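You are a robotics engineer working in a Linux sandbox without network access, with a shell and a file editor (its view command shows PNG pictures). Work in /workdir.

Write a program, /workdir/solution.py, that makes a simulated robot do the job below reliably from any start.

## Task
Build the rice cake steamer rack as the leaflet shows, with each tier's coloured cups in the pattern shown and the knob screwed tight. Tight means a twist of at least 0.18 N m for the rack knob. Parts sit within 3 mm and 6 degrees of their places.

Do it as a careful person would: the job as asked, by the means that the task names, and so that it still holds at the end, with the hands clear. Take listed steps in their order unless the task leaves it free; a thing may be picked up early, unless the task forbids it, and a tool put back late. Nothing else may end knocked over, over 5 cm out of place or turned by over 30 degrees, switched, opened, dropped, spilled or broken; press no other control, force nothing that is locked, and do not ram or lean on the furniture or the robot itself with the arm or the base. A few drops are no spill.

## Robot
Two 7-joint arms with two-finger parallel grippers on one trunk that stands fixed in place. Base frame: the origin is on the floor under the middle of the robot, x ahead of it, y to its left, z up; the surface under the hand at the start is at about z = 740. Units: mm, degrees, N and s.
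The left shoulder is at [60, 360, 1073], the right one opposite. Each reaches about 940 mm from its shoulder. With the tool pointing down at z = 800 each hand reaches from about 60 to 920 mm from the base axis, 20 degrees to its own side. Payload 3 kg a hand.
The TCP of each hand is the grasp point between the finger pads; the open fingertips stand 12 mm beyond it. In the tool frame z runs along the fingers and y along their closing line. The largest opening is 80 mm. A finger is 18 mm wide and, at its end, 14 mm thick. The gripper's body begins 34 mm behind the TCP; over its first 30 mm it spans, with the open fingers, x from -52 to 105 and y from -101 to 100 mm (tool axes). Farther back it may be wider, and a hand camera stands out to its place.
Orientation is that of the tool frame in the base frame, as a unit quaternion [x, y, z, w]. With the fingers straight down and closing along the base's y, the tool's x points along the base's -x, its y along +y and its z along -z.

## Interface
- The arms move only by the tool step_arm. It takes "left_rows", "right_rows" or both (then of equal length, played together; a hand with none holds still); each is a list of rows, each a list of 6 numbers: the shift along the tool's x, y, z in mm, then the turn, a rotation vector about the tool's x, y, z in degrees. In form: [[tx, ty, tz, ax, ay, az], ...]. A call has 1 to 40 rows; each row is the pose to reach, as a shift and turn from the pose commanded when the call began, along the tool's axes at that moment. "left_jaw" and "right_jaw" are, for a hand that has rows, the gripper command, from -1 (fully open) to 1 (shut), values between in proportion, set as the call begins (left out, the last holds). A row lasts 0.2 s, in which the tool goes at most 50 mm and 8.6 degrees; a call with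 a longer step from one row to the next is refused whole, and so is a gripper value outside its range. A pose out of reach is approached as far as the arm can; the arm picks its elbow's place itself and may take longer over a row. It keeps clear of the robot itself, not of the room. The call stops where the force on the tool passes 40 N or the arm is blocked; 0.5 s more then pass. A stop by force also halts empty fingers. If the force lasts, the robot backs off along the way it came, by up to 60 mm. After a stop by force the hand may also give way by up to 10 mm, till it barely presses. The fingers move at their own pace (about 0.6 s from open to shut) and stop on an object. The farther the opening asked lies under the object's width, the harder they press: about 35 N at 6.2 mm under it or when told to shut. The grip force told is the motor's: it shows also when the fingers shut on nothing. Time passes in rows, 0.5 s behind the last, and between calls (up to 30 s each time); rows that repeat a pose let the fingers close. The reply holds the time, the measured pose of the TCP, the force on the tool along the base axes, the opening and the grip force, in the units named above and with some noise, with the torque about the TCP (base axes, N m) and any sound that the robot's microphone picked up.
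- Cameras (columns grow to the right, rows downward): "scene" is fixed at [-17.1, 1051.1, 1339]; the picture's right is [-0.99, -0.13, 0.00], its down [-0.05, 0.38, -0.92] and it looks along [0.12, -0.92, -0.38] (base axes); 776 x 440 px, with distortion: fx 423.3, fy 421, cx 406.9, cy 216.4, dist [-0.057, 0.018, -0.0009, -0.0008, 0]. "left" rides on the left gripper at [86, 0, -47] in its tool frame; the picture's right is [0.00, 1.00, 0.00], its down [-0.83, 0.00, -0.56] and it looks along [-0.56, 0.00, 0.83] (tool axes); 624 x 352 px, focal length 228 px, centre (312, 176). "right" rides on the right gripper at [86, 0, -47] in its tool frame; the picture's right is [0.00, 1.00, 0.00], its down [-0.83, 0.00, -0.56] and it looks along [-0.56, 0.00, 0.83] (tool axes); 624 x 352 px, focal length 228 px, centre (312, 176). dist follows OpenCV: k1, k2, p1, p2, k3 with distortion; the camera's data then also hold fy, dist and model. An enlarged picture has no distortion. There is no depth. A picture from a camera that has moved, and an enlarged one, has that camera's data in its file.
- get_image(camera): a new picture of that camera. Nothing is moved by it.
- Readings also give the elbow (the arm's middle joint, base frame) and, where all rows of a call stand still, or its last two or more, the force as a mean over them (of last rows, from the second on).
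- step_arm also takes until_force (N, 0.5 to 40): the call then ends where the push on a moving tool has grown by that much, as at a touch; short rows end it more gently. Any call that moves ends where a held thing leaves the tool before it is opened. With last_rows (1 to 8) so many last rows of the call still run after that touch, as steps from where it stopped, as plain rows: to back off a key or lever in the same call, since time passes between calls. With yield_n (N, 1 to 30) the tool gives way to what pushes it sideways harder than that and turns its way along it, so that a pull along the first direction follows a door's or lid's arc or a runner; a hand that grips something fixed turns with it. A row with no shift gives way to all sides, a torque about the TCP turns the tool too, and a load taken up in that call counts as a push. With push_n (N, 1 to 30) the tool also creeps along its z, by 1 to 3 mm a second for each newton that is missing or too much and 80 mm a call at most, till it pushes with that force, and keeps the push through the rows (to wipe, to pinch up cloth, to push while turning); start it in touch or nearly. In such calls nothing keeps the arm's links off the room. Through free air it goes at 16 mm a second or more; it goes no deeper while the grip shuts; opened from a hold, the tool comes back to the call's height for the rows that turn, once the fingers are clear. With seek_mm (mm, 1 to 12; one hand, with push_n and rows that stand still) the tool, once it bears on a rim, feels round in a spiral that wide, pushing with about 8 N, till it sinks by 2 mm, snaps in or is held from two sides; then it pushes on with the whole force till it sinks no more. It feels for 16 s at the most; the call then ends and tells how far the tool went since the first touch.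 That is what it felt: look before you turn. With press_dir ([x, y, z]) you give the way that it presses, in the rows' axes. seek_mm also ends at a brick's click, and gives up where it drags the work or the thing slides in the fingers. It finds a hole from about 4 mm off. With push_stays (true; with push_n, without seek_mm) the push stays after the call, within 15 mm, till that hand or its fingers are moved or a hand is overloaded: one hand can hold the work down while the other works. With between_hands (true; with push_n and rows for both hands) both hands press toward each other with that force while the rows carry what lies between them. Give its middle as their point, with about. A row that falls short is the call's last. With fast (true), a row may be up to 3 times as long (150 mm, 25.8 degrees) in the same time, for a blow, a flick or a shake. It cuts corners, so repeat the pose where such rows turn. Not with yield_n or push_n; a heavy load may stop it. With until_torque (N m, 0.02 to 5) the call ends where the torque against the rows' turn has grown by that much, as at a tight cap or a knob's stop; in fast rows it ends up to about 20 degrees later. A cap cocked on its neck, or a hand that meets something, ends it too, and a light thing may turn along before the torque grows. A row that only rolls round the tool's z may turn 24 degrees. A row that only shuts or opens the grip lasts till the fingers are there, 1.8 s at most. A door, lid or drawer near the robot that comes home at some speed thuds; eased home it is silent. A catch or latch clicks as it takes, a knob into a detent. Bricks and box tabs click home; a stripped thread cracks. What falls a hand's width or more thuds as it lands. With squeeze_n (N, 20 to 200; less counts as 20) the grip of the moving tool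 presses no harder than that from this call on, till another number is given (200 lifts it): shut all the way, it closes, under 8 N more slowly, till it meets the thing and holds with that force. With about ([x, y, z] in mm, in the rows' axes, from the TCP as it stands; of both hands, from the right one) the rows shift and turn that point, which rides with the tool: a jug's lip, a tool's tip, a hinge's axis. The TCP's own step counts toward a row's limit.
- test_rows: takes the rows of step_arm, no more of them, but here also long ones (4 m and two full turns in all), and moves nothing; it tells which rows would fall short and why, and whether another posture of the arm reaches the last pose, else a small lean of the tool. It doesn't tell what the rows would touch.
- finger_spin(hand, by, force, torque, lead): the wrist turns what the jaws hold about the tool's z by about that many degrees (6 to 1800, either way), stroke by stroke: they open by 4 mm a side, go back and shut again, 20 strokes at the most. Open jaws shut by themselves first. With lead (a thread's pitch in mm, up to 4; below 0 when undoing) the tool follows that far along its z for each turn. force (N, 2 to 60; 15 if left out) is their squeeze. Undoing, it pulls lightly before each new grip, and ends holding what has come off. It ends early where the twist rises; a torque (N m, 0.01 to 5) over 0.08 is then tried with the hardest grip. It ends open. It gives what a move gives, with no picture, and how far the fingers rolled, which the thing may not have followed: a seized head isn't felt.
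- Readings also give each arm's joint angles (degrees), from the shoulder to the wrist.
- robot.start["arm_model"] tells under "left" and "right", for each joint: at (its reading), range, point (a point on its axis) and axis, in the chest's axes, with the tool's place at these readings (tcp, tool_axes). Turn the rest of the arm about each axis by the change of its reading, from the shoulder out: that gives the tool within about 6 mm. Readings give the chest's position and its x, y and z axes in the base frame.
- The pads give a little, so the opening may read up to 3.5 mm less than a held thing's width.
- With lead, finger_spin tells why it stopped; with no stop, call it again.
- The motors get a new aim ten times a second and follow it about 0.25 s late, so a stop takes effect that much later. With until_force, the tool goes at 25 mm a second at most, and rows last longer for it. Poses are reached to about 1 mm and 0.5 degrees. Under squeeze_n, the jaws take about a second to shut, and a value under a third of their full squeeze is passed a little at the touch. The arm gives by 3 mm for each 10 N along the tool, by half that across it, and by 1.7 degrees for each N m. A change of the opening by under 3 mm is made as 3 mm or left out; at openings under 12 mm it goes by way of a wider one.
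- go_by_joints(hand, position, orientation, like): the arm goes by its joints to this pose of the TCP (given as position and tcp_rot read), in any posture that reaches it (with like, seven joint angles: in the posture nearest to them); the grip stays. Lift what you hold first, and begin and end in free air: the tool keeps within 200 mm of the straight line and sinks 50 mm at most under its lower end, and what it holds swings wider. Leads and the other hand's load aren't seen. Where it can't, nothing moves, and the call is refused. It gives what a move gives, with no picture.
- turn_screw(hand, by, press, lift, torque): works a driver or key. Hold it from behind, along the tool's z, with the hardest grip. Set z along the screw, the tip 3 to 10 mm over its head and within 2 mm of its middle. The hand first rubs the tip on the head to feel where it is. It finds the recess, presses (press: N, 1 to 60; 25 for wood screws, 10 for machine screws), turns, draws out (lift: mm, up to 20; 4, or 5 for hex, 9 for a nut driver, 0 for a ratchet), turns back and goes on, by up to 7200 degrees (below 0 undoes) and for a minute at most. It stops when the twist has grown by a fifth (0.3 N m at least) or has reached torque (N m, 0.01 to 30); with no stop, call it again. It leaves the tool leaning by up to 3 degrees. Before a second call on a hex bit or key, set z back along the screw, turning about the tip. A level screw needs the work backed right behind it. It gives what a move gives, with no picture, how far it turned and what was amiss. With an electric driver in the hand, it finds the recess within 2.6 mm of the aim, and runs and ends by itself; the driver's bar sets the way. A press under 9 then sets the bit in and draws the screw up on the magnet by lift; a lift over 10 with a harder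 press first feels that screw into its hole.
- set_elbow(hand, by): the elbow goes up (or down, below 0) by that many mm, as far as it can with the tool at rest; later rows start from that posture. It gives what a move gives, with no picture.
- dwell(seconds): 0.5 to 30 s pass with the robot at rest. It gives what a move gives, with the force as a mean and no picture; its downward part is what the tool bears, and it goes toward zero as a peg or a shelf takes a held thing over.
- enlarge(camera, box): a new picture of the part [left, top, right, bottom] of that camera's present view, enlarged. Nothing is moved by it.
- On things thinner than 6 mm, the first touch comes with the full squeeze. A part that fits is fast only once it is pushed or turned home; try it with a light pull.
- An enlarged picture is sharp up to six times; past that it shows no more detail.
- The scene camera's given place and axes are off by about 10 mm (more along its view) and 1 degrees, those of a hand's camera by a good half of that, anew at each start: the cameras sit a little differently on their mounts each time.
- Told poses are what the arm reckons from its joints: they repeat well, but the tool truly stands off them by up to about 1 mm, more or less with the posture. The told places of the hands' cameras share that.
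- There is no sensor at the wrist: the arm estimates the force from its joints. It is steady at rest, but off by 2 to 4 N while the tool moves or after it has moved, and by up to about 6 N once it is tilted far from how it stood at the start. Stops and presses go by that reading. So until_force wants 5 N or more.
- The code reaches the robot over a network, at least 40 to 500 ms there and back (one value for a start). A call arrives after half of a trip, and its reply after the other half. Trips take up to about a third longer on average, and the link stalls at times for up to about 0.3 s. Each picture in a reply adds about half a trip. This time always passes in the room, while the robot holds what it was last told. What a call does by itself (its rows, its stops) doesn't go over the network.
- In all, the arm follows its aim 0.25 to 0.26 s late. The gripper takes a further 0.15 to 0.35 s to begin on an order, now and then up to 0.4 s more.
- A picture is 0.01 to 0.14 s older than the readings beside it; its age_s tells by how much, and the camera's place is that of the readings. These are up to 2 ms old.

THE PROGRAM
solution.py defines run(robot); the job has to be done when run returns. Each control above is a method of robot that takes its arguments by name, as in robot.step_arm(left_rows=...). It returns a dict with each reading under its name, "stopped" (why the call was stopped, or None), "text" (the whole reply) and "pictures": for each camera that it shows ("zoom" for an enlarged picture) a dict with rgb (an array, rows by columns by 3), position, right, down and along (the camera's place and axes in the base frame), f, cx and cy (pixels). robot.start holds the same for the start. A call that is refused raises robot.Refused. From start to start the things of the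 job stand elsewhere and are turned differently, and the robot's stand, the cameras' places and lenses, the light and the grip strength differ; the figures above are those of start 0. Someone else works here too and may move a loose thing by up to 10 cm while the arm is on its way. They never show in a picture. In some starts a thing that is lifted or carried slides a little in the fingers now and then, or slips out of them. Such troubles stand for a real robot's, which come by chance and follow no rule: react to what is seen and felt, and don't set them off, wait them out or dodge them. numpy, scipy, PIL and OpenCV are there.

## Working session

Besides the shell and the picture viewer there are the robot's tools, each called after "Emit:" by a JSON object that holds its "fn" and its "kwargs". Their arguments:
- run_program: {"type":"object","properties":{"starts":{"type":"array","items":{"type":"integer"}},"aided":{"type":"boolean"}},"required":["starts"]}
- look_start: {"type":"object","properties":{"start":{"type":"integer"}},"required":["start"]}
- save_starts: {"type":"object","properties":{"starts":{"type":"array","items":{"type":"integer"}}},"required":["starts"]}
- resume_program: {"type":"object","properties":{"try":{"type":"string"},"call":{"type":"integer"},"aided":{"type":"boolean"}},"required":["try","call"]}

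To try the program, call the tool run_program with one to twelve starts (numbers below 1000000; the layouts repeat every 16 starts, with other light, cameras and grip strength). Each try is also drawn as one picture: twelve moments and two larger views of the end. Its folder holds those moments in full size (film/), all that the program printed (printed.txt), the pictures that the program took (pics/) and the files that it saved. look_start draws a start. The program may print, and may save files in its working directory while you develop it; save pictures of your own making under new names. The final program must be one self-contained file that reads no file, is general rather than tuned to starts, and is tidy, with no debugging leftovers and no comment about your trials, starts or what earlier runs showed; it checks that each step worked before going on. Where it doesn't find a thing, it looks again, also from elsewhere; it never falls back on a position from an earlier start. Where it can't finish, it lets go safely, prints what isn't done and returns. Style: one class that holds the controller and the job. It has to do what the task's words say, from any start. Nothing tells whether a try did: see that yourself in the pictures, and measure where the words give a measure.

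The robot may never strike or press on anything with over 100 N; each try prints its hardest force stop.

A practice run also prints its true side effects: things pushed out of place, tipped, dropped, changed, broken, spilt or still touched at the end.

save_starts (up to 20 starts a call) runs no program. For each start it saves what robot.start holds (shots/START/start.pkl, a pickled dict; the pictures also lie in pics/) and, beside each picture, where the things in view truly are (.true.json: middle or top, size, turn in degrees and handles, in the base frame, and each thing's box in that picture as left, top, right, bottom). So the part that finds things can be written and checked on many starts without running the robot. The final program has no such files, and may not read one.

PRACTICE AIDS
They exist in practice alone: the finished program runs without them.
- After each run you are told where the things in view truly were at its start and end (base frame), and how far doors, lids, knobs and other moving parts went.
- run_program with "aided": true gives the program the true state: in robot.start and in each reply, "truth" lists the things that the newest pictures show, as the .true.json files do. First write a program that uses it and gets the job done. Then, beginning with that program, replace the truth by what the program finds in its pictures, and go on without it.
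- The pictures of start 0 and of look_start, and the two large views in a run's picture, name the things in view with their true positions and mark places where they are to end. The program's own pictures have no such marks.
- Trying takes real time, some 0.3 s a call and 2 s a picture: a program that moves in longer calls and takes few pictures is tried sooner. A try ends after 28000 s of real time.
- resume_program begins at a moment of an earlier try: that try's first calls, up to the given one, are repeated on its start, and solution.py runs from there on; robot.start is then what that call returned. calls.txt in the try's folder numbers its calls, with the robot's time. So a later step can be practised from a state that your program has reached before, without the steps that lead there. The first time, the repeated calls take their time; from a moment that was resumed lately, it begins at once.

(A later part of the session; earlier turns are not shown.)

```bash
cd /workdir && cat src/b_vision.py
```

```text
# ---------------------------------------------------------------- pictures

def camera_pose(picture):
    u, _, v = np.linalg.svd(np.array([picture['right'], picture['down'], picture['along']], float).T)
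    return np.array(picture['position'], float), u @ v


def aim(view, mount):
    """Sets a view's true eye and axes from the told ones and the error of the camera's mount."""
    eye, axes = view.told
    view.eye, view.axes = eye + axes @ mount[:3], axes @ turned(mount[3:])


def correct(view, camera):
    """Frees a view of its camera's mounting error and colour cast."""
    aim(view, camera.mount)
    view.rgb, view.maps = view.raw / camera.cast, {}
    view.grey = np.log(view.rgb.mean(2) + 8)
    return view


def project(view, points):
    q = (points - view.eye) @ view.axes
    return q[..., :2] / np.maximum(q[..., 2:], 1.0) * view.f + view.centre


def rays_of(view, pixels):
    return unit(np.c_[(pixels - view.centre) / view.f, np.ones(len(pixels))] @ view.axes.T)


def sample(image, pixels):
    pixels = np.asarray(pixels, np.float32)
    sheet = pixels if pixels.ndim == 3 else pixels.reshape(-1, 1, 2)
    values = cv2.remap(image, sheet, None, cv2.INTER_LINEAR, borderMode=cv2.BORDER_REPLICATE)
    return values.reshape(pixels.shape[:-1] + image.shape[2:])


def in_frame(view, pixels, border):
    return ((pixels > border) & (pixels < np.array(view.grey.shape[::-1]) - 1 - border)).all(-1)


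def in_sight(view, points):
    """Which points are in the frame and not behind the fingers of the camera's own hand."""
    p, R = view.tool
    eye, local = (view.eye - p) @ R, (points - p) @ R
    t = (10 - eye[0]) / (local[..., 0] - eye[0] - 1e-6)
    hit = eye + t[..., None] * (local - eye)
    y, z = np.abs(hit[..., 1]) - view.gap / 2, hit[..., 2]
    beside = (y < np.clip(-0.9 * z - 18, -1, 25) - 0.08 * view.gap) | (y > np.maximum(19, 14 - 1.2 * z)) | (z > 22)
    return in_frame(view, project(view, points), 3) & (beside | (t < 0) | (t > 0.97))


def plan_grid(region, step, z):
    xs, ys = np.arange(region[0], region[1], step), np.arange(region[2], region[3], step)
    return np.stack(np.broadcast_arrays(xs[:, None], ys[None], z), -1)


def around(p, radius):
    return p[0] - radius, p[0] + radius, p[1] - radius, p[1] + radius


def plan_picture(views, grid):
    """The pictures laid onto a level grid and averaged, and where any of them sees it."""
    total, count = np.zeros(grid.shape, np.float32), np.zeros(grid.shape[:2], np.float32)
    for view in views:
        weight = in_sight(view, grid) * 1e5 / ((grid - view.eye) ** 2).sum(2)
        total += weight[..., None] * (np.log(sample(view.rgb, project(view, grid)) + 8) - np.percentile(view.grey, 70))
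        count += weight
    return total / np.maximum(count, 1e-6)[..., None], count > 0


def patch_mean(image, mask):
    return cv2.filter2D(image, -1, mask / mask.sum())


def peaks_of(score, least, most):
    peaks = map(tuple, np.argwhere((score == ndimage.maximum_filter(score, 7)) & (score > least)))
    return sorted(peaks, key=lambda at: -score[at])[:most]


def vertex(a, b, c):
    """Offset of the top of the parabola through three neighbouring values."""
    return np.clip(0.5 * (a - c) / np.minimum(a + c - 2 * b, -1e-6), -1, 1)


# ---------------------------------------------------------------- plates, known by their steam holes

def dark_dots(view, p, R, half):
    """Dark dots in the plane of a pose, in that plane's coordinates."""
    step, blur = 0.8, 1.75
    ticks = np.arange(-half, half, step, dtype=np.float32)
    pixels = project(view, p + ticks[None, :, None] * R[:, 0] + ticks[:, None, None] * R[:, 1])
    flat = cv2.GaussianBlur(sample(view.grey, pixels), (0, 0), blur) * blur ** 2
    xx, yy = cv2.Sobel(flat, -1, 2, 0, ksize=1), cv2.Sobel(flat, -1, 0, 2, ksize=1)
    depth = xx + yy
    weakest = depth / 2 - np.hypot((xx - yy) / 2, cv2.Sobel(flat, -1, 1, 1, scale=0.25))
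    peak = (weakest == cv2.dilate(weakest, np.ones((5, 5)))) & (weakest > np.maximum(0.045, 0.2 * depth))
    j, i = np.array(np.nonzero((peak & in_frame(view, pixels, 4))[1:-1, 1:-1])) + 1
    return np.c_[ticks[i] + step * vertex(depth[j, i - 1], depth[j, i], depth[j, i + 1]),
                 ticks[j] + step * vertex(depth[j - 1, i], depth[j, i], depth[j + 1, i])]


def hole_errors(view, p, R, holes, pixels):
    points = p + holes @ R.T
    return (project(view, points) - pixels) * ((points - view.eye) @ view.axes[:, 2:]) / view.f


def fit_plate(view, p, R, dots, slack):
    """Fits the pattern of holes to the dots' pixels; slack is the doubt in height and in tilt."""
    def pose(x):
        return p + R @ x[:3], R @ turned(x[3:])

    def errors(x):
        prior = x / [50, 50, slack[0], slack[1], slack[1], 20]
        return np.r_[hole_errors(view, *pose(x), HOLES[matched], nearest[matched]).ravel() / 0.25, prior]

    x, tree = np.zeros(6), cKDTree(dots)
    for tolerance in (3.0, 2.0, 1.2, 0.9):
        q, Q = pose(x)
        nearest = dots[tree.query(project(view, q + HOLES @ Q.T))[1]]
        matched = np.linalg.norm(hole_errors(view, q, Q, HOLES, nearest), axis=1) < tolerance
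        if matched.sum() < 5:
            return Record(count=0)
        x = least_squares(errors, x, method='lm').x
    q, Q = pose(x)
    return Record(p=q, R=Q, view=view, holes=HOLES[matched], pixels=nearest[matched], count=matched.sum())


def find_plates(view, p, R, radius, slack, least=9):
    """Plates that show at least so many holes within a radius of the pose, best first."""
    dots = dark_dots(view, p, R, radius + 92)
    if len(dots) < least:
        return []
    edges, yaws = np.arange(-radius - 2, radius + 3, 2.0), np.arange(-30, 30, 2.0)
    votes = np.array([np.histogram2d(*(dots[:, None] - HOLES @ rz(yaw)[:2].T).reshape(-1, 2).T, (edges, edges))[0]
                      for yaw in yaws])
    votes = votes[:, 1:] + votes[:, :-1]
    votes = votes[:, :, 1:] + votes[:, :, :-1]
    plates = []
    while len(plates) < 5 and votes.max() >= 5:
        k, i, j = np.unravel_index(votes.argmax(), votes.shape)
        votes[:, max(i - 4, 0):i + 5, max(j - 4, 0):j + 5] = 0
        plates.append(fit_plate(view, p + R[:, :2] @ edges[[i + 1, j + 1]], R @ rz(yaws[k]),
                                project(view, p + dots @ R[:, :2].T), slack))
    return sorted((plate for plate in plates if plate.count >= least), key=lambda plate: -plate.count)


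def shows_bore(plate):
    """How much darker than its rim the middle is at the height of a tier's hub; the base has its rod there."""
    rim, bore = (sample(plate.view.grey, project(plate.view, plate.p + (circle(r, 12) + 35 * UP) @ plate.R.T))
                 for r in (8, 1.5))
    return np.percentile(rim, 20) - np.percentile(bore, 70)


def survey_plates(views):
    """Every plate in the pictures as last seen, latest first, each with the mean of shows_bore."""
    groups = []
    for view in views:
        for plate in find_plates(view, np.r_[view.eye[:2], TABLE + 13], LEVEL, 380, (8, 4), 12):
            same = [group for group in groups if apart(group[-1].p, plate.p) < 30]
            groups = [group for group in groups if not same or group is not same[0]] + [sum(same[:1], []) + [plate]]
    return [changed(group[-1], bore=np.mean([shows_bore(plate) for plate in group])) for group in groups[::-1]]


def colour_cast(plates):
    """The colour in which the grey steel of the plates shows, with a mean of about one."""
    spots = np.vstack([circle(radius, 30) for radius in (20, 40, 60, 80)])
    colours = np.log(np.vstack([sample(plate.view.raw, project(plate.view, plate.p + spots)) for plate in plates]) + 1)
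    return np.exp(np.median(colours - colours.mean(1, keepdims=True), axis=0))


def sight_base(view, rack):
    """The base in the picture of an uncalibrated camera, which may be well nearer or farther than it tells."""
    plates = [plate for depth in (0, -9, 9)
              for plate in find_plates(view, rack.p + depth * view.axes[:, 2], rz(rack.yaw), 40, (10, 1), 12)]
    return max(plates, key=lambda plate: plate.count, default=None)


def calibrate(sightings):
    """From sightings of the base on the table: the camera's errors, the base, and how far the sightings disagree."""
    p = np.r_[np.mean([plate.p[:2] for plate in sightings], axis=0), TABLE + BASE_HEIGHT]
    yaw = yaw_of(sightings[0].R)

    def errors(x):
        parts = [x[:6] / [10, 10, 10, 0.5, 0.5, 0.5], x[8:9] / 0.4, x[10:] / 0.4]
        for plate, stray in zip(sightings, x[10:].reshape(-1, 3)):
            aim(plate.view, x[:6])
            R = rz(yaw_of(plate.R) + wrap(yaw + x[9] - yaw_of(plate.R), 60))
            parts.append(hole_errors(plate.view, p + x[6:9] + stray, R, plate.holes, plate.pixels).ravel() / 0.3)
        return np.concatenate(parts)

    x = least_squares(errors, np.zeros(10 + 3 * len(sightings)), method='lm').x
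    camera = Record(mount=x[:6], cast=colour_cast(sightings))
    return camera, Record(p=p + [x[6], x[7], 0], yaw=yaw + x[9]), np.abs(x[10:]).max()


# ---------------------------------------------------------------- round parts, known by their outlines

def hue_strength(rgb, colour):
    red, blue = rgb[..., 0] - rgb[..., 1], rgb[..., 2] - rgb[..., 1]
    hue, saturation = HUES[colour]
    c, s = np.cos(np.radians(hue)), np.sin(np.radians(hue))
    return (red * c + blue * s - 1.7 * np.abs(blue * c - red * s)) / saturation


def likeness(view, colour):
    """Map from 0 to 1 of how well each pixel has a cup's colour or, with no colour, the knob's black."""
    if colour not in view.maps:
        rgb = cv2.GaussianBlur(view.rgb, (0, 0), 0.8)
        level = rgb.mean(2) + 8
        if colour:
            value = hue_strength(rgb, colour) / level * 2.2 - 0.3
        else:
            darkness = np.percentile(view.grey, 70) - np.log(level)
            value = (darkness - 0.4) / 0.6 - 3 * np.maximum(np.ptp(rgb, axis=2) / level - 0.25, 0)
        view.maps[colour] = np.clip(value, 0, 1).astype(np.float32)
    return view.maps[colour]


def outline(part, eye):
    """Points on the edges of a round part that show from the eye, their tangents, and points on their inner side."""
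    shape, axis, tube = KINDS[part.kind], part.R[:, 2], part.kind == 'spacer'
    squash, foot = getattr(part, 'squash', LEVEL), -axis * shape.length / 2
    side = np.linalg.solve(squash, eye - part.p) - foot
    height = side @ axis
    side += 1e-6 - height * axis
    away = np.linalg.norm(side)
    angles = np.radians(np.arange(-175, 180, 17.5 if tube else 10.0))
    rows = []
    for (z0, r0), (z1, r1) in shape.cones:
        slope = (r1 - r0) / (z1 - z0)
        limit = np.arccos(np.clip((r0 + slope * (height - z0)) / away, -1, 1))
        facing = np.abs(angles) < limit
        for z, r, end_shows in ((z0, r0, height < z0), (z1, r1, height > z1)):
            arcs = [(r, angles[facing != end_shows], (z0 + z1) / 2)]
            if tube and end_shows:
                arcs += [(r, angles[facing], z), (4.7, angles, z)]
            rows += [(radius * c, radius * s, z, -s, c, 0, inner)
                     for radius, arc, inner in arcs for c, s in zip(np.cos(arc), np.sin(arc))]
        if 0.2 < limit < np.pi - 0.2:
            rows += [((r0 + slope * (z - z0)) * c, (r0 + slope * (z - z0)) * s, z, slope * c, slope * s, 1, z)
                     for c, s in ((np.cos(limit), np.sin(limit)), (np.cos(limit), -np.sin(limit)))
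                     for z in np.arange(z0 + 2, z1 - 1, 3.0)]
    rows = np.array(rows)
    for z, r in (end for cone in shape.cones for end in cone):
        t = (z - rows[:, 2]) / (height - rows[:, 2] + 1e-6)
        through = np.linalg.norm(rows[:, :2] + t[:, None] * ([away, 0] - rows[:, :2]), axis=1)
        rows = rows[~np.where(t > 1e-3, (t < 1) & (through < r - 0.05), (through < r - 0.3) & (not tube))]
    frame, foot = np.array([side / away, np.cross(axis, side / away), axis]) @ squash, part.p + foot @ squash
    return foot + rows[:, :3] @ frame, unit(rows[:, 3:6]) @ frame, foot + rows[:, 6:] * frame[2]


def edge_search(view, part, span):
    """Looks across each outline point for the part's edge.

    Gives the points, how their images move with them, and the offset (mm), strength and noise of each edge.
    """
    if not in_frame(view, project(view, part.p), -40):
        return None
    points, tangents, inner = outline(part, view.eye)
    seen = in_sight(view, points)
    if seen.sum() < 12:
        return None
    points, pixels = points[seen], project(view, points[seen])
    along = unit(project(view, points + 0.1 * tangents[seen]) - pixels)
    normal = along[:, ::-1] * [1, -1]
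    normal *= np.sign(((pixels - project(view, inner[seen])) * normal).sum(1, keepdims=True))
    scale = view.f / max((part.p - view.eye) @ view.axes[:, 2], 30)
    n = int(max(2, span * scale))
    ticks = np.arange(-n - 4, n + 5)

    def profile(image):
        across = pixels[:, None] + ticks[None, :, None] * normal[:, None]
        return sum(sample(image, across + k * along[:, None]) for k in (-1.2, 0, 1.2)) / 3

    rgb = profile(view.rgb)
    level = rgb.mean((1, 2))[:, None] + 15
    if part.kind == 'spacer':
        change = rgb[:, 4:-2] - rgb[:, 2:-4]
        response = np.linalg.norm(change - 0.5 * change.mean(2, keepdims=True), axis=2) / level
        strength = np.minimum(response / 0.1, 1)
        merit = strength + 0.3 * response
    else:
        trait = hue_strength(rgb, part.colour) if part.colour else -rgb.mean(2)
        response = np.maximum(trait[:, 2:-4] - trait[:, 4:-2], 0) / level
        like = profile(likeness(view, part.colour))
        drop = np.maximum(like[:, :-6] + like[:, 1:-5] - like[:, 5:-1] - like[:, 6:], 0)
        if not part.colour:     # steel that mirrors something dark is nearly as black as the knob
            drop = np.maximum(drop, like[:, 1:-5] * np.minimum(response / 0.2, 1))
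        strength, merit = np.minimum(drop, 1), drop * response
    peak = (response[:, 1:-1] >= response[:, :-2]) & (response[:, 1:-1] >= response[:, 2:])
    best = (merit[:, 1:-1] * peak * np.exp(-0.5 * (ticks[4:-4] / n) ** 2)).argmax(1)
    k = np.arange(len(points))
    offset = ticks[4:-4][best] + vertex(*(response[k, best + j] for j in range(3)))
    gradient = np.c_[normal, -(normal * (pixels - view.centre)).sum(1) / view.f] @ view.axes.T
    gradient *= view.f / scale / ((points - view.eye) @ view.axes[:, 2:])
    noise = np.full(len(k), max(0.35, 0.6 / scale))
    return points, gradient, offset / scale, strength[k, best + 1] * peak[k, best], noise


def fit_outline(views, guess, spans, slack):
    """Fits a round part to the pictures; slack is the doubt in place, height and tilt."""
    part = changed(guess, quality=0.0)
    prior = 1 / np.array([slack[0], slack[0], slack[1]] + [np.radians(slack[2])] * 3) ** 2
    for span in spans:
        found = [edges for edges in (edge_search(view, part, span) for view in views) if edges]
        if not found:
            return changed(guess, quality=0.0)
        points, gradient, offset, strength, noise = map(np.concatenate, zip(*found))
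        J = np.c_[gradient, np.cross(points - part.p, gradient)]
        so_far, x = np.r_[part.p - guess.p, np.cross(guess.R[:, 2], part.R[:, 2])], np.zeros(6)
        for spread in (0.6, 0.4, 0.25, 0.2):
            weight = strength / (1 + ((offset - J @ x) / np.maximum(noise, spread * span)) ** 2) ** 2 / (2 * noise) ** 2
            x = np.linalg.solve(J.T @ (J * weight[:, None]) + np.diag(prior), J.T @ (weight * offset) - prior * so_far)
        axis = part.R[:, 2]
        part.p, part.R = part.p + x[:3], turned(np.degrees(x[3:] - axis * (x[3:] @ axis))) @ part.R
        part.quality = float(np.mean(strength * (np.abs(offset - J @ x) < 2 * noise)))
    return part


def refit(views, part, slack):
    """A part measured anew near its last pose; its quality is 0.5 or more where the pictures show it there."""
    if part.kind != 'tier':
        spans = (5, 4, 3, 2, 1.5, 1.5)
        fit = fit_outline(views, part, spans, slack)
        return changed(fit, quality=fit.quality - 0.12 * (part.kind == 'spacer'))
    plates = find_plates(views[-1], part.p - TIER_MIDDLE * part.R[:, 2], part.R, 3 * slack[0], slack[1:], 7)
    if not plates:
        return changed(part, quality=0.0)
    return changed(part, p=plates[0].p + TIER_MIDDLE * plates[0].R[:, 2], R=plates[0].R, quality=1.0)


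def refit_resting(views, part):
    """A loose part measured anew: squarely on the table or a board, unless it fits clearly better in another pose."""
    fits, shape = [refit(views, part, (4, 2.5, 6))], KINDS[part.kind]
    for support in (TABLE, TABLE + BOARD) if part.kind != 'tier' else ():
        if tilt_of(part.R) < 45:
            upright = changed(part, p=np.r_[part.p[:2], support + shape.length / 2], R=rz(yaw_of(part.R)))
            fits.append(refit(views, upright, (4, 0.5, 0.2)))
        elif part.kind == 'spacer':
            lying = changed(part, p=np.r_[part.p[:2], support + shape.width / 2], R=rz(heading(part.R[:, 2])) @ ry(90))
            fits.append(refit(views, lying, (4, 0.5, 3)))
    return max(fits, key=lambda fit: fit.quality - 0.05 * (fit is fits[0]))


def refit_held(view, held):
    """A hold measured anew: the part may have slid down or turned between the pads."""
    p, R = view.tool
    squash = R @ CUP_SQUASH @ R.T if held.kind == 'cup' else LEVEL

    def fitted(turn, slide):
        guess = changed(held, p=p + R @ turn @ held.p - slide * UP, R=R @ turn @ held.R, squash=squash)
        return refit([view], guess, (1.5, 1.5, 6))

    fit = fitted(LEVEL, 0)
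    if fit.quality < 0.8:
        others = [fitted(turned(turn), slide) for slide in (0, 4) for turn in (0 * UP, *circle(12, 4))]
        fit = max([fit] + others, key=lambda other: other.quality - 0.08 * (other is not fit))
    return changed(held, p=(fit.p - p) @ R, R=R.T @ fit.R, quality=fit.quality)


def distinct(parts):
    """The parts in their order, without those that repeat an earlier one."""
    return [part for k, part in enumerate(parts) if all(np.linalg.norm(part.p - other.p) > 25 for other in parts[:k])]


def find_round(views, kind, colour, grid, allowed, most):
    """Cups of one colour, or knobs, on the allowed part of a level grid, best first."""
    seen = [in_sight(view, grid) for view in views]
    mean = sum(ok * sample(likeness(view, colour), project(view, grid)) for view, ok in zip(views, seen)) / (sum(seen) + 0.3)
    blur, surround = (2.5, 0.3) if colour else (2.0, 1.0)
    score = allowed * (ndimage.gaussian_filter(mean, blur) - surround * ndimage.gaussian_filter(mean, 8))
    leaning = [(22, azimuth) for azimuth in range(0, 360, 90)]
    fallen = [(75, azimuth) for azimuth in range(0, 360, 45)] + [(180, 0)]
    parts = []
    for at in peaks_of(score, 0.3 if colour else 0.2, most + 4):
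        fits = []
        for handicap, rests in ((0, [(0, 0)]), (0.02, leaning), (0.06, fallen)):
            for lean, azimuth in rests if all(merit < 0.8 for merit, _ in fits) else ():
                guess = Record(kind=kind, colour=colour, p=grid[at], R=rz(azimuth) @ ry(lean))
                fit = fit_outline(views, guess, (10, 7, 5, 4, 3, 2, 2), (15, 6, 15))
                fits.append((fit.quality - handicap, fit))
        best = max(fits, key=lambda pair: pair[0])[1]
        if best.quality > 0.5:
            parts.append(changed(best, merit=best.quality + min(score[at], 0.6)))
    return distinct(sorted(parts, key=lambda part: -part.merit))


def find_spacers(views, allowed):
    """What may be the spacer, best first: standing it shows its bore, lying it shows as a grey bar."""
    u, v = np.mgrid[-18:19, -18:19] * 2.0
    guesses = []
    for support in (TABLE, TABLE + BOARD):
        grid = plan_grid(WORK_AREA, 2.0, support + 52)
        picture, seen = plan_picture(views, grid)
        grey = picture.mean(2)
        rim = np.min([patch_mean(grey, np.hypot(u - x, v - y) < 2.1) for x, y, _ in circle(8, 8)], axis=0)
        score = (rim - patch_mean(grey, np.hypot(u, v) < 3)) * seen * allowed(grid)
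        guesses += [(grid[at] - 26 * UP, LEVEL, score[at]) for at in peaks_of(score, 0.12, 6)]

        grid = plan_grid(WORK_AREA, 2.0, support + 14)
        picture, seen = plan_picture(views, grid)
        trait = picture - 0.85 * picture.mean(2, keepdims=True)
        scores = []
        for c, s, _ in circle(1, 24)[:12]:
            along, across = np.abs(u * c + v * s), v * c - u * s
            bar = patch_mean(trait, (along < 24) & (np.abs(across) < 9))
            sides = np.array([bar - patch_mean(trait, mask) for way in (-1, 1) for mask in
                              ((along < 24) & (np.abs(across - 16 * way) < 3),
                               (np.abs(u * c + v * s - 32 * way) < 3) & (np.abs(across) < 9))])
            contrasts = np.sort((sides * unit(sides.sum(0))).sum(3), axis=0)
            scores.append(np.maximum(contrasts[0], 0) + 2 * contrasts[1] - 0.5 * np.ptp(bar, axis=2))
        score, best = np.max(scores, 0) * seen * allowed(grid), np.argmax(scores, 0)
        guesses += [(grid[at] - 3 * UP, rz(15 * best[at]) @ ry(90), score[at]) for at in peaks_of(score, 0.08, 25)]
    parts = []
    for p, R, score in guesses:
        fit = fit_outline(views, Record(kind='spacer', colour=None, p=p, R=R), (5, 4, 3, 2, 1.5), (6, 1.5, 8))
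        if fit.quality > 0.5:
            parts.append(changed(fit, merit=fit.quality + 0.15 * min(score, 1)))
    return distinct(sorted(parts, key=lambda part: -part.merit))


# ---------------------------------------------------------------- the leaflet and the free table

def matched_points(views):
    """Places of printed features that two of the pictures share."""
    sift, found, points = cv2.SIFT_create(contrastThreshold=0.02), [], []
    for view in views:
        keys, marks = sift.detectAndCompute(view.rgb.mean(2).astype(np.uint8), None)
        if len(keys) > 2:
            found.append((view.eye, rays_of(view, np.array([key.pt for key in keys])), marks))
    for k, (eye_a, rays_a, marks_a) in enumerate(found):
        for eye_b, rays_b, marks_b in found[:k]:
            if not 100 < np.linalg.norm(eye_a - eye_b) < 380:
                continue
            for best, second in cv2.BFMatcher().knnMatch(marks_a, marks_b, k=2):
                if best.distance < 0.8 * second.distance:
                    a, b = rays_a[best.queryIdx], rays_b[best.trainIdx]
                    s, t = np.linalg.lstsq(np.c_[a, -b], eye_b - eye_a, rcond=None)[0]
                    if np.linalg.norm(eye_a + s * a - eye_b - t * b) < 3 and min(s, t) > 150:
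                        points.append(eye_a + s * a)
    return np.reshape(points, (-1, 3))


def find_leaflet(views):
    """The leaning leaflet: the middle of its foot, its turn, half its width and points on its face."""
    points = matched_points(views)
    points = points[points[:, 2] > TABLE + 20]
    if len(points) < 25:
        return None
    terms = np.c_[np.ones(len(points)), points[:, 1], points[:, 2] - TABLE]
    trios = np.random.default_rng(0).integers(len(points), size=(300, 3))
    planes = [np.linalg.lstsq(terms[trio], points[trio, 0], rcond=None)[0] for trio in trios]
    on = max((np.abs(terms @ plane - points[:, 0]) < 4 for plane in planes if abs(plane[1]) < 1 and 0 < plane[2] < 1),
             key=np.sum, default=np.zeros(1))
    if on.sum() < 20:
        return None
    x, skew, slope = np.linalg.lstsq(terms[on], points[on, 0], rcond=None)[0]
    R = rz(-np.degrees(np.arctan(skew)))
    along = (points[on] - [x, 0, 0]) @ R[:, 1]
    low, high = np.percentile(along[np.abs(along - np.median(along)) < 350], [1, 99])
    p, half = [x, 0, TABLE] + R[:, 1] * (low + high) / 2, max(LEAFLET_WIDTH - (high - low) / 2, LEAFLET_WIDTH / 2 + 5)
    face = [p + R @ [slope * R[0, 0] * z, y, z]
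            for y in np.linspace(-half, half, 38) for z in np.linspace(0, LEAFLET_HEIGHT, 26)]
    return Record(p=p, R=R, half=half, face=np.array(face))


def flat_spots(views):
    """Spots near the middle of the table, and for each the strongest edge that the pictures show round it."""
    grid = plan_grid((320, 740, -420, 460), 4.0, TABLE + BOARD / 2)
    picture, seen = plan_picture(views, grid)
    edges = np.linalg.norm(np.gradient(cv2.GaussianBlur(picture, (0, 0), 1.0), axis=(0, 1)), axis=(0, 3))
    rough = ndimage.maximum_filter(edges + ~seen, 19)
    return grid[10:-10:4, 10:-10:4].reshape(-1, 3) - BOARD / 2 * UP, rough[10:-10:4, 10:-10:4].ravel()
```

```bash
cd /workdir && sed -n 1,360p src/c_builder.py
```

```text
# ---------------------------------------------------------------- the job

class RackBuilder:
    """Finds the parts and builds the rack, one hand at a time. A setback raises RuntimeError and leads to a new survey."""

    def __init__(self, robot):
        self.robot, self.readings = robot, robot.start
        self.hand, self.held, self.origin = 'left', None, None
        self.told_mount, self.cameras = {}, {}
        for hand in SIDES:
            (p, R), (eye, axes) = self.pose(hand), camera_pose(robot.start['pictures'][hand])
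            self.told_mount[hand] = (eye - p) @ R, R.T @ axes
        self.rack = self.leaflet = self.spots = None
        self.loose, self.doubted, self.unreached = [], [], []
        self.surveys, self.screwed, self.tight = 0, 0.0, False

        def seat(kind, height, colour=None, ring=0):
            offset = height * UP + (RING_CIRCLE * rz(60 * ring)[:, 0] if colour else 0)
            return Record(kind=kind, colour=colour, offset=offset, ring=ring, filled=False)

        self.lower = [seat('cup', 15, colour, ring) for ring, colour in enumerate(LOWER_PATTERN)]
        self.upper = [seat('cup', TIER_RISE + 14, colour, ring) for ring, colour in enumerate(UPPER_PATTERN)]
        self.spacer, self.tier, self.knob = seat('spacer', 27), seat('tier', TIER_RISE + TIER_MIDDLE), seat('knob', 113)
        self.steps = {'lower cups': self.lower, 'spacer': [self.spacer], 'tier': [self.tier],
                      'upper cups': self.upper, 'knob': [self.knob]}
        self.seats = sum(self.steps.values(), [])

    def run(self):
        finished, progress = False, []
        while not finished and len(progress) < SETBACKS and progress.count(max(progress, default=0)) < SETBACKS_IN_A_ROW:
            finished = self.attempt(self.let_go, self.survey, self.build)
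            progress.append(sum(seat.filled for seat in self.seats))
        for _ in range(3):
            if self.attempt(self.let_go, lambda: self.use(None)):
                break
        undone = [name for name, seats in self.steps.items() if not all(seat.filled for seat in seats)]
        undone += ['tightening the knob'] * (not self.tight)
        print('The rack is built.' if finished else f"Not done: {', '.join(undone) or 'the last check'}.")

    def attempt(self, *actions):
        try:
            for action in actions:
                action()
        except (RuntimeError, ValueError, self.robot.Refused) as setback:
            print('Setback:', setback)
            return False
        return True

    def build(self):
        for seats in self.steps.values():
            empty = [seat for seat in seats if not seat.filled]
            # The far rings come first: with no neighbours yet, the hand may come at them from any side.
            for seat in sorted(empty, key=lambda seat: -apart(self.part_in(seat).p, SHOULDERS['left'])):
                self.fill(seat)
            if empty:
                self.inspect()
            if self.tier.filled and not self.knob.filled:
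                self.align_tier()
        if not self.tight:
            self.screw_knob()
            self.inspect()
        if not self.tight:
            raise RuntimeError('the knob is not screwed all the way down')

    # ------------------------------------------------------------ moving

    def pose(self, hand=None):
        hand = hand or self.hand
        return np.array(self.readings[f'{hand}_position'], float), Rotation.from_quat(self.readings[f'{hand}_tcp_rot']).as_matrix()

    def reading(self, name):
        return self.readings[f'{self.hand}_{name}']

    def twist(self):
        return posture(self.hand, *self.pose())[5]

    def step(self, rows, gap=None, **options):
        """Plays rows with the hand at work; gives the reason if it was stopped."""
        if gap is not None:
            options[f'{self.hand}_jaw'] = float(np.clip(1 - gap / 40, -1, 1))
        self.readings = self.robot.step_arm(**{f'{self.hand}_rows': np.array(rows, float).tolist()}, **options)
        if self.held and self.reading('finger_gap') < KINDS[self.held.kind].width / 2:
            kind, self.held = self.held.kind, None
            raise RuntimeError(f'the {kind} slipped out of the fingers')
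        return self.readings['stopped']

    def follow(self, poses, leeway=12, **options):
        """Goes through the poses; tells whether a guarded move met something."""
        for first in range(0, len(poses), 40):
            (p, R), part = self.pose(), poses[first:first + 40]
            stopped = self.step([[*(q - p) @ R, *rotation_vector(R.T @ Q)] for q, Q in part], **options)
            if stopped and 'until_force' in options:
                return True
            if stopped:
                raise RuntimeError(f'the {self.hand} arm was {stopped}')
            if np.linalg.norm(self.pose()[0] - part[-1][0]) > leeway or angle_between(self.pose()[1], part[-1][1]) > leeway / 2:
                self.unreached.append((self.hand, *poses[-1]))
                raise RuntimeError(f'the {self.hand} arm fell short')
        return False

    def move(self, p, R, step=12, leeway=12):
        self.follow(paced(*line(self.hand, self.pose(), (p, R)), step), leeway)

    def settle(self, p, R, within=0.3):
        for _ in range(5):
            if np.linalg.norm(self.pose()[0] - p) < within and angle_between(self.pose()[1], R) < 0.5:
                break
            self.move(p, R)

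    def touch(self, p, R, step=5):
        """Goes gently towards a pose; tells whether it met something. A stop far from it may be noise and has to repeat."""
        for _ in range(4):
            before = self.pose()
            met = self.follow(paced(*line(self.hand, before, (p, R)), step), until_force=6)
            if not met or min(np.linalg.norm(self.pose()[0] - q) for q in (p, before[0])) < 6:
                break
        return met

    def roll(self, angle, step, **options):
        angles = np.linspace(0, angle, int(abs(angle) / step) + 2)[1:]
        return self.step([[0, 0, 0, 0, 0, a] for a in [*angles, angle]], **options)

    def lifted(self, p, R):
        """The poses raised, where need be, till the hand and its load pass over the rack."""
        ceiling = TABLE + BOARD + BASE_HEIGHT + ROD_TOP + 14 + 23 * self.knob.filled
        height = np.maximum(p[..., 2], ceiling + depth_below(R, hand_boxes(64, self.held)))
        return p + np.multiply.outer(height - p[..., 2], UP), R

    def rise(self):
        """Lifts the hand over the rack. Where the arm cannot go straight up, it also draws towards easier ground."""
        for aside in (0, 0, 40, 40, 0):
            p, R = self.lifted(*self.pose())
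            if p[2] < self.pose()[0][2] + 4:
                return
            self.move(p + aside * unit([500, 200 * SIDES[self.hand], p[2]] - p), R, 20, leeway=np.inf)
        raise RuntimeError(f'the {self.hand} hand cannot rise')

    def travel(self, p, R, gap=None):
        """Goes to a pose, or above it, high over the rack and clear of the leaflet."""
        self.rise()
        a, b = posture(self.hand, *self.pose()), posture(self.hand, *self.lifted(p, R))
        boxes, routes = hand_boxes(80, self.held), []
        for radius, height in ((np.inf, 0), (560, 0), (420, 0), (520, TABLE + 330)):
            corners = [a, *(np.r_[min(q[0], radius), q[1], max(q[2], height), q[3:]] for q in (a, b)), b]
            legs = [self.lifted(*swing(self.hand, u, v)) for u, v in zip(corners, corners[1:]) if (u != v).any()]
            poses = [pose for leg in legs for pose in paced(*leg, 42)]
            room = clearance(*map(np.array, zip(*poses)), boxes, self.leaflet.face) if self.leaflet and poses else [0]
            routes.append((min(room), poses))
            if min(room) >= min(room[0], room[-1]) - 1:
                routes = routes[-1:]
                break
        self.follow(max(routes, key=lambda route: route[0])[1], gap=gap)

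    def use(self, hand):
        """Parks the other hand, or both. An upper arm that has wound round over many moves is unwound there."""
        for other, side in SIDES.items():
            parking = np.array([400, 560 * side, TABLE + 320])
            wound = abs(self.readings[f'{other}_joint angles'][2]) > 40
            if wound or other != hand and np.linalg.norm(self.pose(other)[0] - parking) > 30:
                self.hand = other
                self.travel(parking, DOWN)
            if wound:
                self.readings = self.robot.go_by_joints(hand=other, position=parking.tolist(), orientation=[0, 1, 0, 0],
                                                        like=PARKED_JOINTS)
        self.hand = hand or self.hand

    def hands(self):
        return sorted(SIDES, key=lambda hand: hand != self.hand)

    def shut(self, kind):
        self.step([[0] * 6], gap=0, squeeze_n=KINDS[kind].squeeze)
        if abs(self.reading('finger_gap') - KINDS[kind].width) > 4:
            raise RuntimeError(f'the fingers did not close on the {kind}')

    def open(self, gap):
        self.held = None
        self.step([[0] * 6], gap=gap)

    # ------------------------------------------------------------ looking

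    def look(self, zoom=1, at=None):
        """A picture from the hand at work, enlarged about its middle or about a place."""
        if zoom == 1:
            picture = self.robot.get_image(camera=self.hand)['pictures'][self.hand]
        else:
            whole = self.robot.start['pictures'][self.hand]
            size, middle = np.array(whole['rgb'].shape[1::-1]), np.array([whole['cx'], whole['cy']])
            if at is not None:
                (p, R), (eye, axes) = self.pose(), self.told_mount[self.hand]
                q = ((at - p) @ R - eye) @ axes
                middle = middle + whole['f'] * q[:2] / q[2]
            half = size / 2 / zoom
            middle = np.clip(middle, half, size - half)
            picture = self.robot.enlarge(camera=self.hand, box=np.r_[middle - half, middle + half].tolist())['pictures']['zoom']
        told = camera_pose(picture)
        R = told[1] @ self.told_mount[self.hand][1].T
        view = Record(hand=self.hand, told=told, tool=(told[0] - R @ self.told_mount[self.hand][0], R),
                      gap=self.reading('finger_gap'), raw=np.asarray(picture['rgb'], np.float32),
                      f=picture['f'], centre=np.array([picture['cx'], picture['cy']]) - 0.5)
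        return correct(view, self.cameras.get(self.hand, UNCALIBRATED))

    def look_from(self, p, R, zoom=1):
        """A picture from this pose, or from the nearest that the arm reaches with ease."""
        far = reach(self.hand, *self.lifted(p, R))
        outward = unit((p - SHOULDERS[self.hand]) * [1, 1, 0])
        self.travel(p + 1.2 * (np.clip(far, 240, 690) - far) * outward, R)
        return self.look(zoom)

    def look_at_rack(self, bearing, elevation, distance, zoom=1):
        top = self.top_plate()
        return self.look_from(*look_pose(top, heading(top - SHOULDERS[self.hand]) + bearing, elevation, distance), zoom)

    def survey(self):
        """Looks over the whole table with both hands, each time from somewhat different places."""
        aside = 40 * min(self.surveys, 1) * rz(130.0 * self.surveys)[:, 0]
        self.surveys += 1
        R, views = ry(19) @ DOWN, []
        for hand in self.hands():
            self.use(hand)
            for x, y in SURVEY_EYES:
                views.append(self.look_from([x, y * SIDES[hand], TABLE + 390] + aside - R @ CAMERA, R))
        self.leaflet = self.leaflet or find_leaflet(views)
        if len(self.cameras) < len(SIDES):
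            self.calibrate_cameras(views)
            views = [correct(view, self.cameras[view.hand]) for view in views]
        self.leaflet = find_leaflet(views) or self.leaflet
        if not self.leaflet and self.surveys < 3:
            raise RuntimeError('the leaflet is not in sight')
        close_views = self.check_seats() if self.surveys > 1 else []
        self.spots = flat_spots(views)
        self.find_loose(views, close_views)

    def calibrate_cameras(self, views):
        bases = [plate for plate in survey_plates(views) if plate.bore < 0.35]
        if not bases:
            raise RuntimeError('the base is not in sight')
        self.rack = Record(p=np.r_[bases[0].p[:2], TABLE + BASE_HEIGHT], yaw=yaw_of(bases[0].R))
        for hand in [hand for hand in self.hands() if hand not in self.cameras]:
            self.use(hand)
            sightings = [plate for look in CALIBRATION_LOOKS
                         if (plate := sight_base(self.look_at_rack(*look, zoom=1.8), self.rack))]
            if len(sightings) < len(CALIBRATION_LOOKS) - (self.surveys > 1):
                raise RuntimeError('the base is no longer where it was')
            camera, self.rack, disagreement = calibrate(sightings)
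            if disagreement > 2:
                raise RuntimeError('the pictures of the base disagree')
            self.cameras[hand] = camera
        self.rack.yaw = self.rack.base_yaw = -90 + wrap(self.rack.yaw + 90, 60)

    def open_table(self, points, margin=0):
        """Which points are beside the rack and not under or behind the leaflet."""
        free = apart(points, self.rack.p) > 105 + margin
        if self.leaflet:
            local = (points - self.leaflet.p) @ self.leaflet.R
            free &= (local[..., 0] < -5 - margin) | (np.abs(local[..., 1]) > self.leaflet.half + margin)
        return free

    def vacant(self, points, margin=0):
        """Which points are on the open table and clear of the loose parts."""
        free = self.open_table(points, margin)
        for part in self.loose:
            free &= apart(points, part.p) > margin + (95 if part.kind == 'tier' else 30)
        return free

    def find_loose(self, views, close_views):
        """Finds the parts that the empty seats still need, on the table or astray on the rack."""
        def keep(parts, count, doubt=0.0):
            for part in parts:
                part.merit -= 0.15 * sum(apart(part.p, p) < 30 for p in self.doubted)
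            parts = distinct(sorted(parts, key=lambda part: -part.merit))
            self.loose += [part for k, part in enumerate(parts[:count + 2]) if k < count or part.merit > parts[0].merit - doubt]

        self.loose = []
        if not self.tier.filled:
            keep([Record(kind='tier', colour=None, p=plate.p + TIER_MIDDLE * plate.R[:, 2], R=plate.R, merit=plate.bore)
                  for plate in survey_plates(views) if self.open_table(plate.p)], 1)
        table = plan_grid(WORK_AREA, 4.0, TABLE + 18)
        rack = plan_grid(around(self.rack.p, 130), 4.0, self.top_plate()[2] + 19)
        astray = apart(rack, self.rack.p) < 105
        for seat in self.upper + [self.knob] if self.tier.filled else self.lower:
            astray &= ~(seat.filled & (apart(rack, self.part_in(seat).p) < 25))
        for kind, colour in [('cup', colour) for colour in HUES] + [('knob', None)]:
            count = sum((seat.kind, seat.colour, seat.filled) == (kind, colour, False) for seat in self.seats)
            if count:
                found = find_round(views, kind, colour, table, self.open_table(table) if colour else self.vacant(table), count)
                if close_views and len(found) < count:
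                    found += [part for part in find_round(close_views, kind, colour, rack, astray, count)
                              if not any(seat.filled and np.linalg.norm(self.part_in(seat).p - part.p) < 8 for seat in self.seats)]
                keep(found, count)
        if not self.spacer.filled:
            spacers = find_spacers(views, self.vacant)
            for part in spacers:            # the fringe of the table is seen less sharply and has other things on it
                part.merit -= max(apart(part.p, self.rack.p) - 350, 0) / 1500
            keep(spacers, 1, doubt=0.12)

    def notice_newcomers(self, view, part):
        """Adds cups that have come to stand near a part since the survey; tells whether there are any."""
        grid = plan_grid(around(part.p, 130), 4.0, TABLE + 18)
        allowed = self.vacant(grid, 10) & self.open_table(grid, 25)
        found = [cup for colour in HUES for cup in find_round([view], 'cup', colour, grid, allowed, 1)
                 if cup.quality > 0.65 and self.vacant(cup.p, 10)]
        self.loose += found
        return bool(found)

    def forget(self, part):
        self.loose = [other for other in self.loose if other.kind != part.kind or np.linalg.norm(other.p - part.p) > 15]

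    def give_up_on(self, part):
        self.forget(part)
        self.doubted.append(part.p)

    # ------------------------------------------------------------ the rack

    def top_plate(self):
        return self.rack.p + TIER_RISE * self.tier.filled * UP

    def part_in(self, seat):
        """The part as it is to sit."""
        return Record(kind=seat.kind, colour=seat.colour, p=self.rack.p + rz(self.rack.yaw) @ seat.offset,
                      R=rz(self.rack.yaw + 60 * seat.ring))

    def plate_at(self, view, p, radius):
        plates = find_plates(view, p, rz(self.rack.yaw), radius, (1.0, 0.25))
        return next((plate for plate in plates if abs(plate.p[2] - p[2]) < 4), None)

    def track_rack(self, view, radius):
        """Measures the rack anew by its top plate; tells whether the picture shows that within the radius."""
        plate = self.plate_at(view, self.top_plate(), radius)
        if plate:
            turn = wrap(yaw_of(plate.R) - self.rack.yaw, 60)
            if not self.tier.filled or apart(plate.p, self.rack.p) > 8:
                self.rack.base_yaw += turn
            self.rack.p, self.rack.yaw = np.r_[plate.p[:2], self.rack.p[2]], self.rack.yaw + turn
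        return bool(plate)

    def find_rack(self):
        """Looks for the rack from two sides, and from farther off if need be; gives the pictures that show it as it stands."""
        views, aside = [], (15, 0, -15)[self.surveys % 3]
        for bearing, elevation, distance in INSPECTION_LOOKS + CALIBRATION_LOOKS + INSPECTION_LOOKS:
            view, before = self.look_at_rack(bearing + aside, elevation, distance), self.rack.p
            if self.spacer.filled and not self.tier.filled and not self.held:       # it may have slid home by itself
                self.tier.filled = bool(self.plate_at(view, before + TIER_RISE * UP, 14))
            if self.track_rack(view, 140):
                views = views * bool(apart(before, self.rack.p) < 4) + [view]
            if len(views) == 2:
                return views
        raise RuntimeError('the rack is not in sight')

    def sits(self, views, seat, sunk=0.0):
        """Whether the pictures show the right part upright in the seat."""
        ideal = self.part_in(seat)
        p = ideal.p - sunk * UP
        fit = refit(views, changed(ideal, p=p), (4, 3, 5))
        return bool(fit.quality > 0.45 and apart(fit.p, p) < 3.2 and abs(fit.p[2] - p[2]) < 3.5 and tilt_of(fit.R) < 6.5)

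    def check_seats(self):
        """Finds the rack and notes which of the seats in sight are rightly filled; gives the pictures."""
        views = self.find_rack()
        for seat in self.upper if self.tier.filled else self.lower + [self.spacer]:
            seat.filled = self.sits(views, seat)
```

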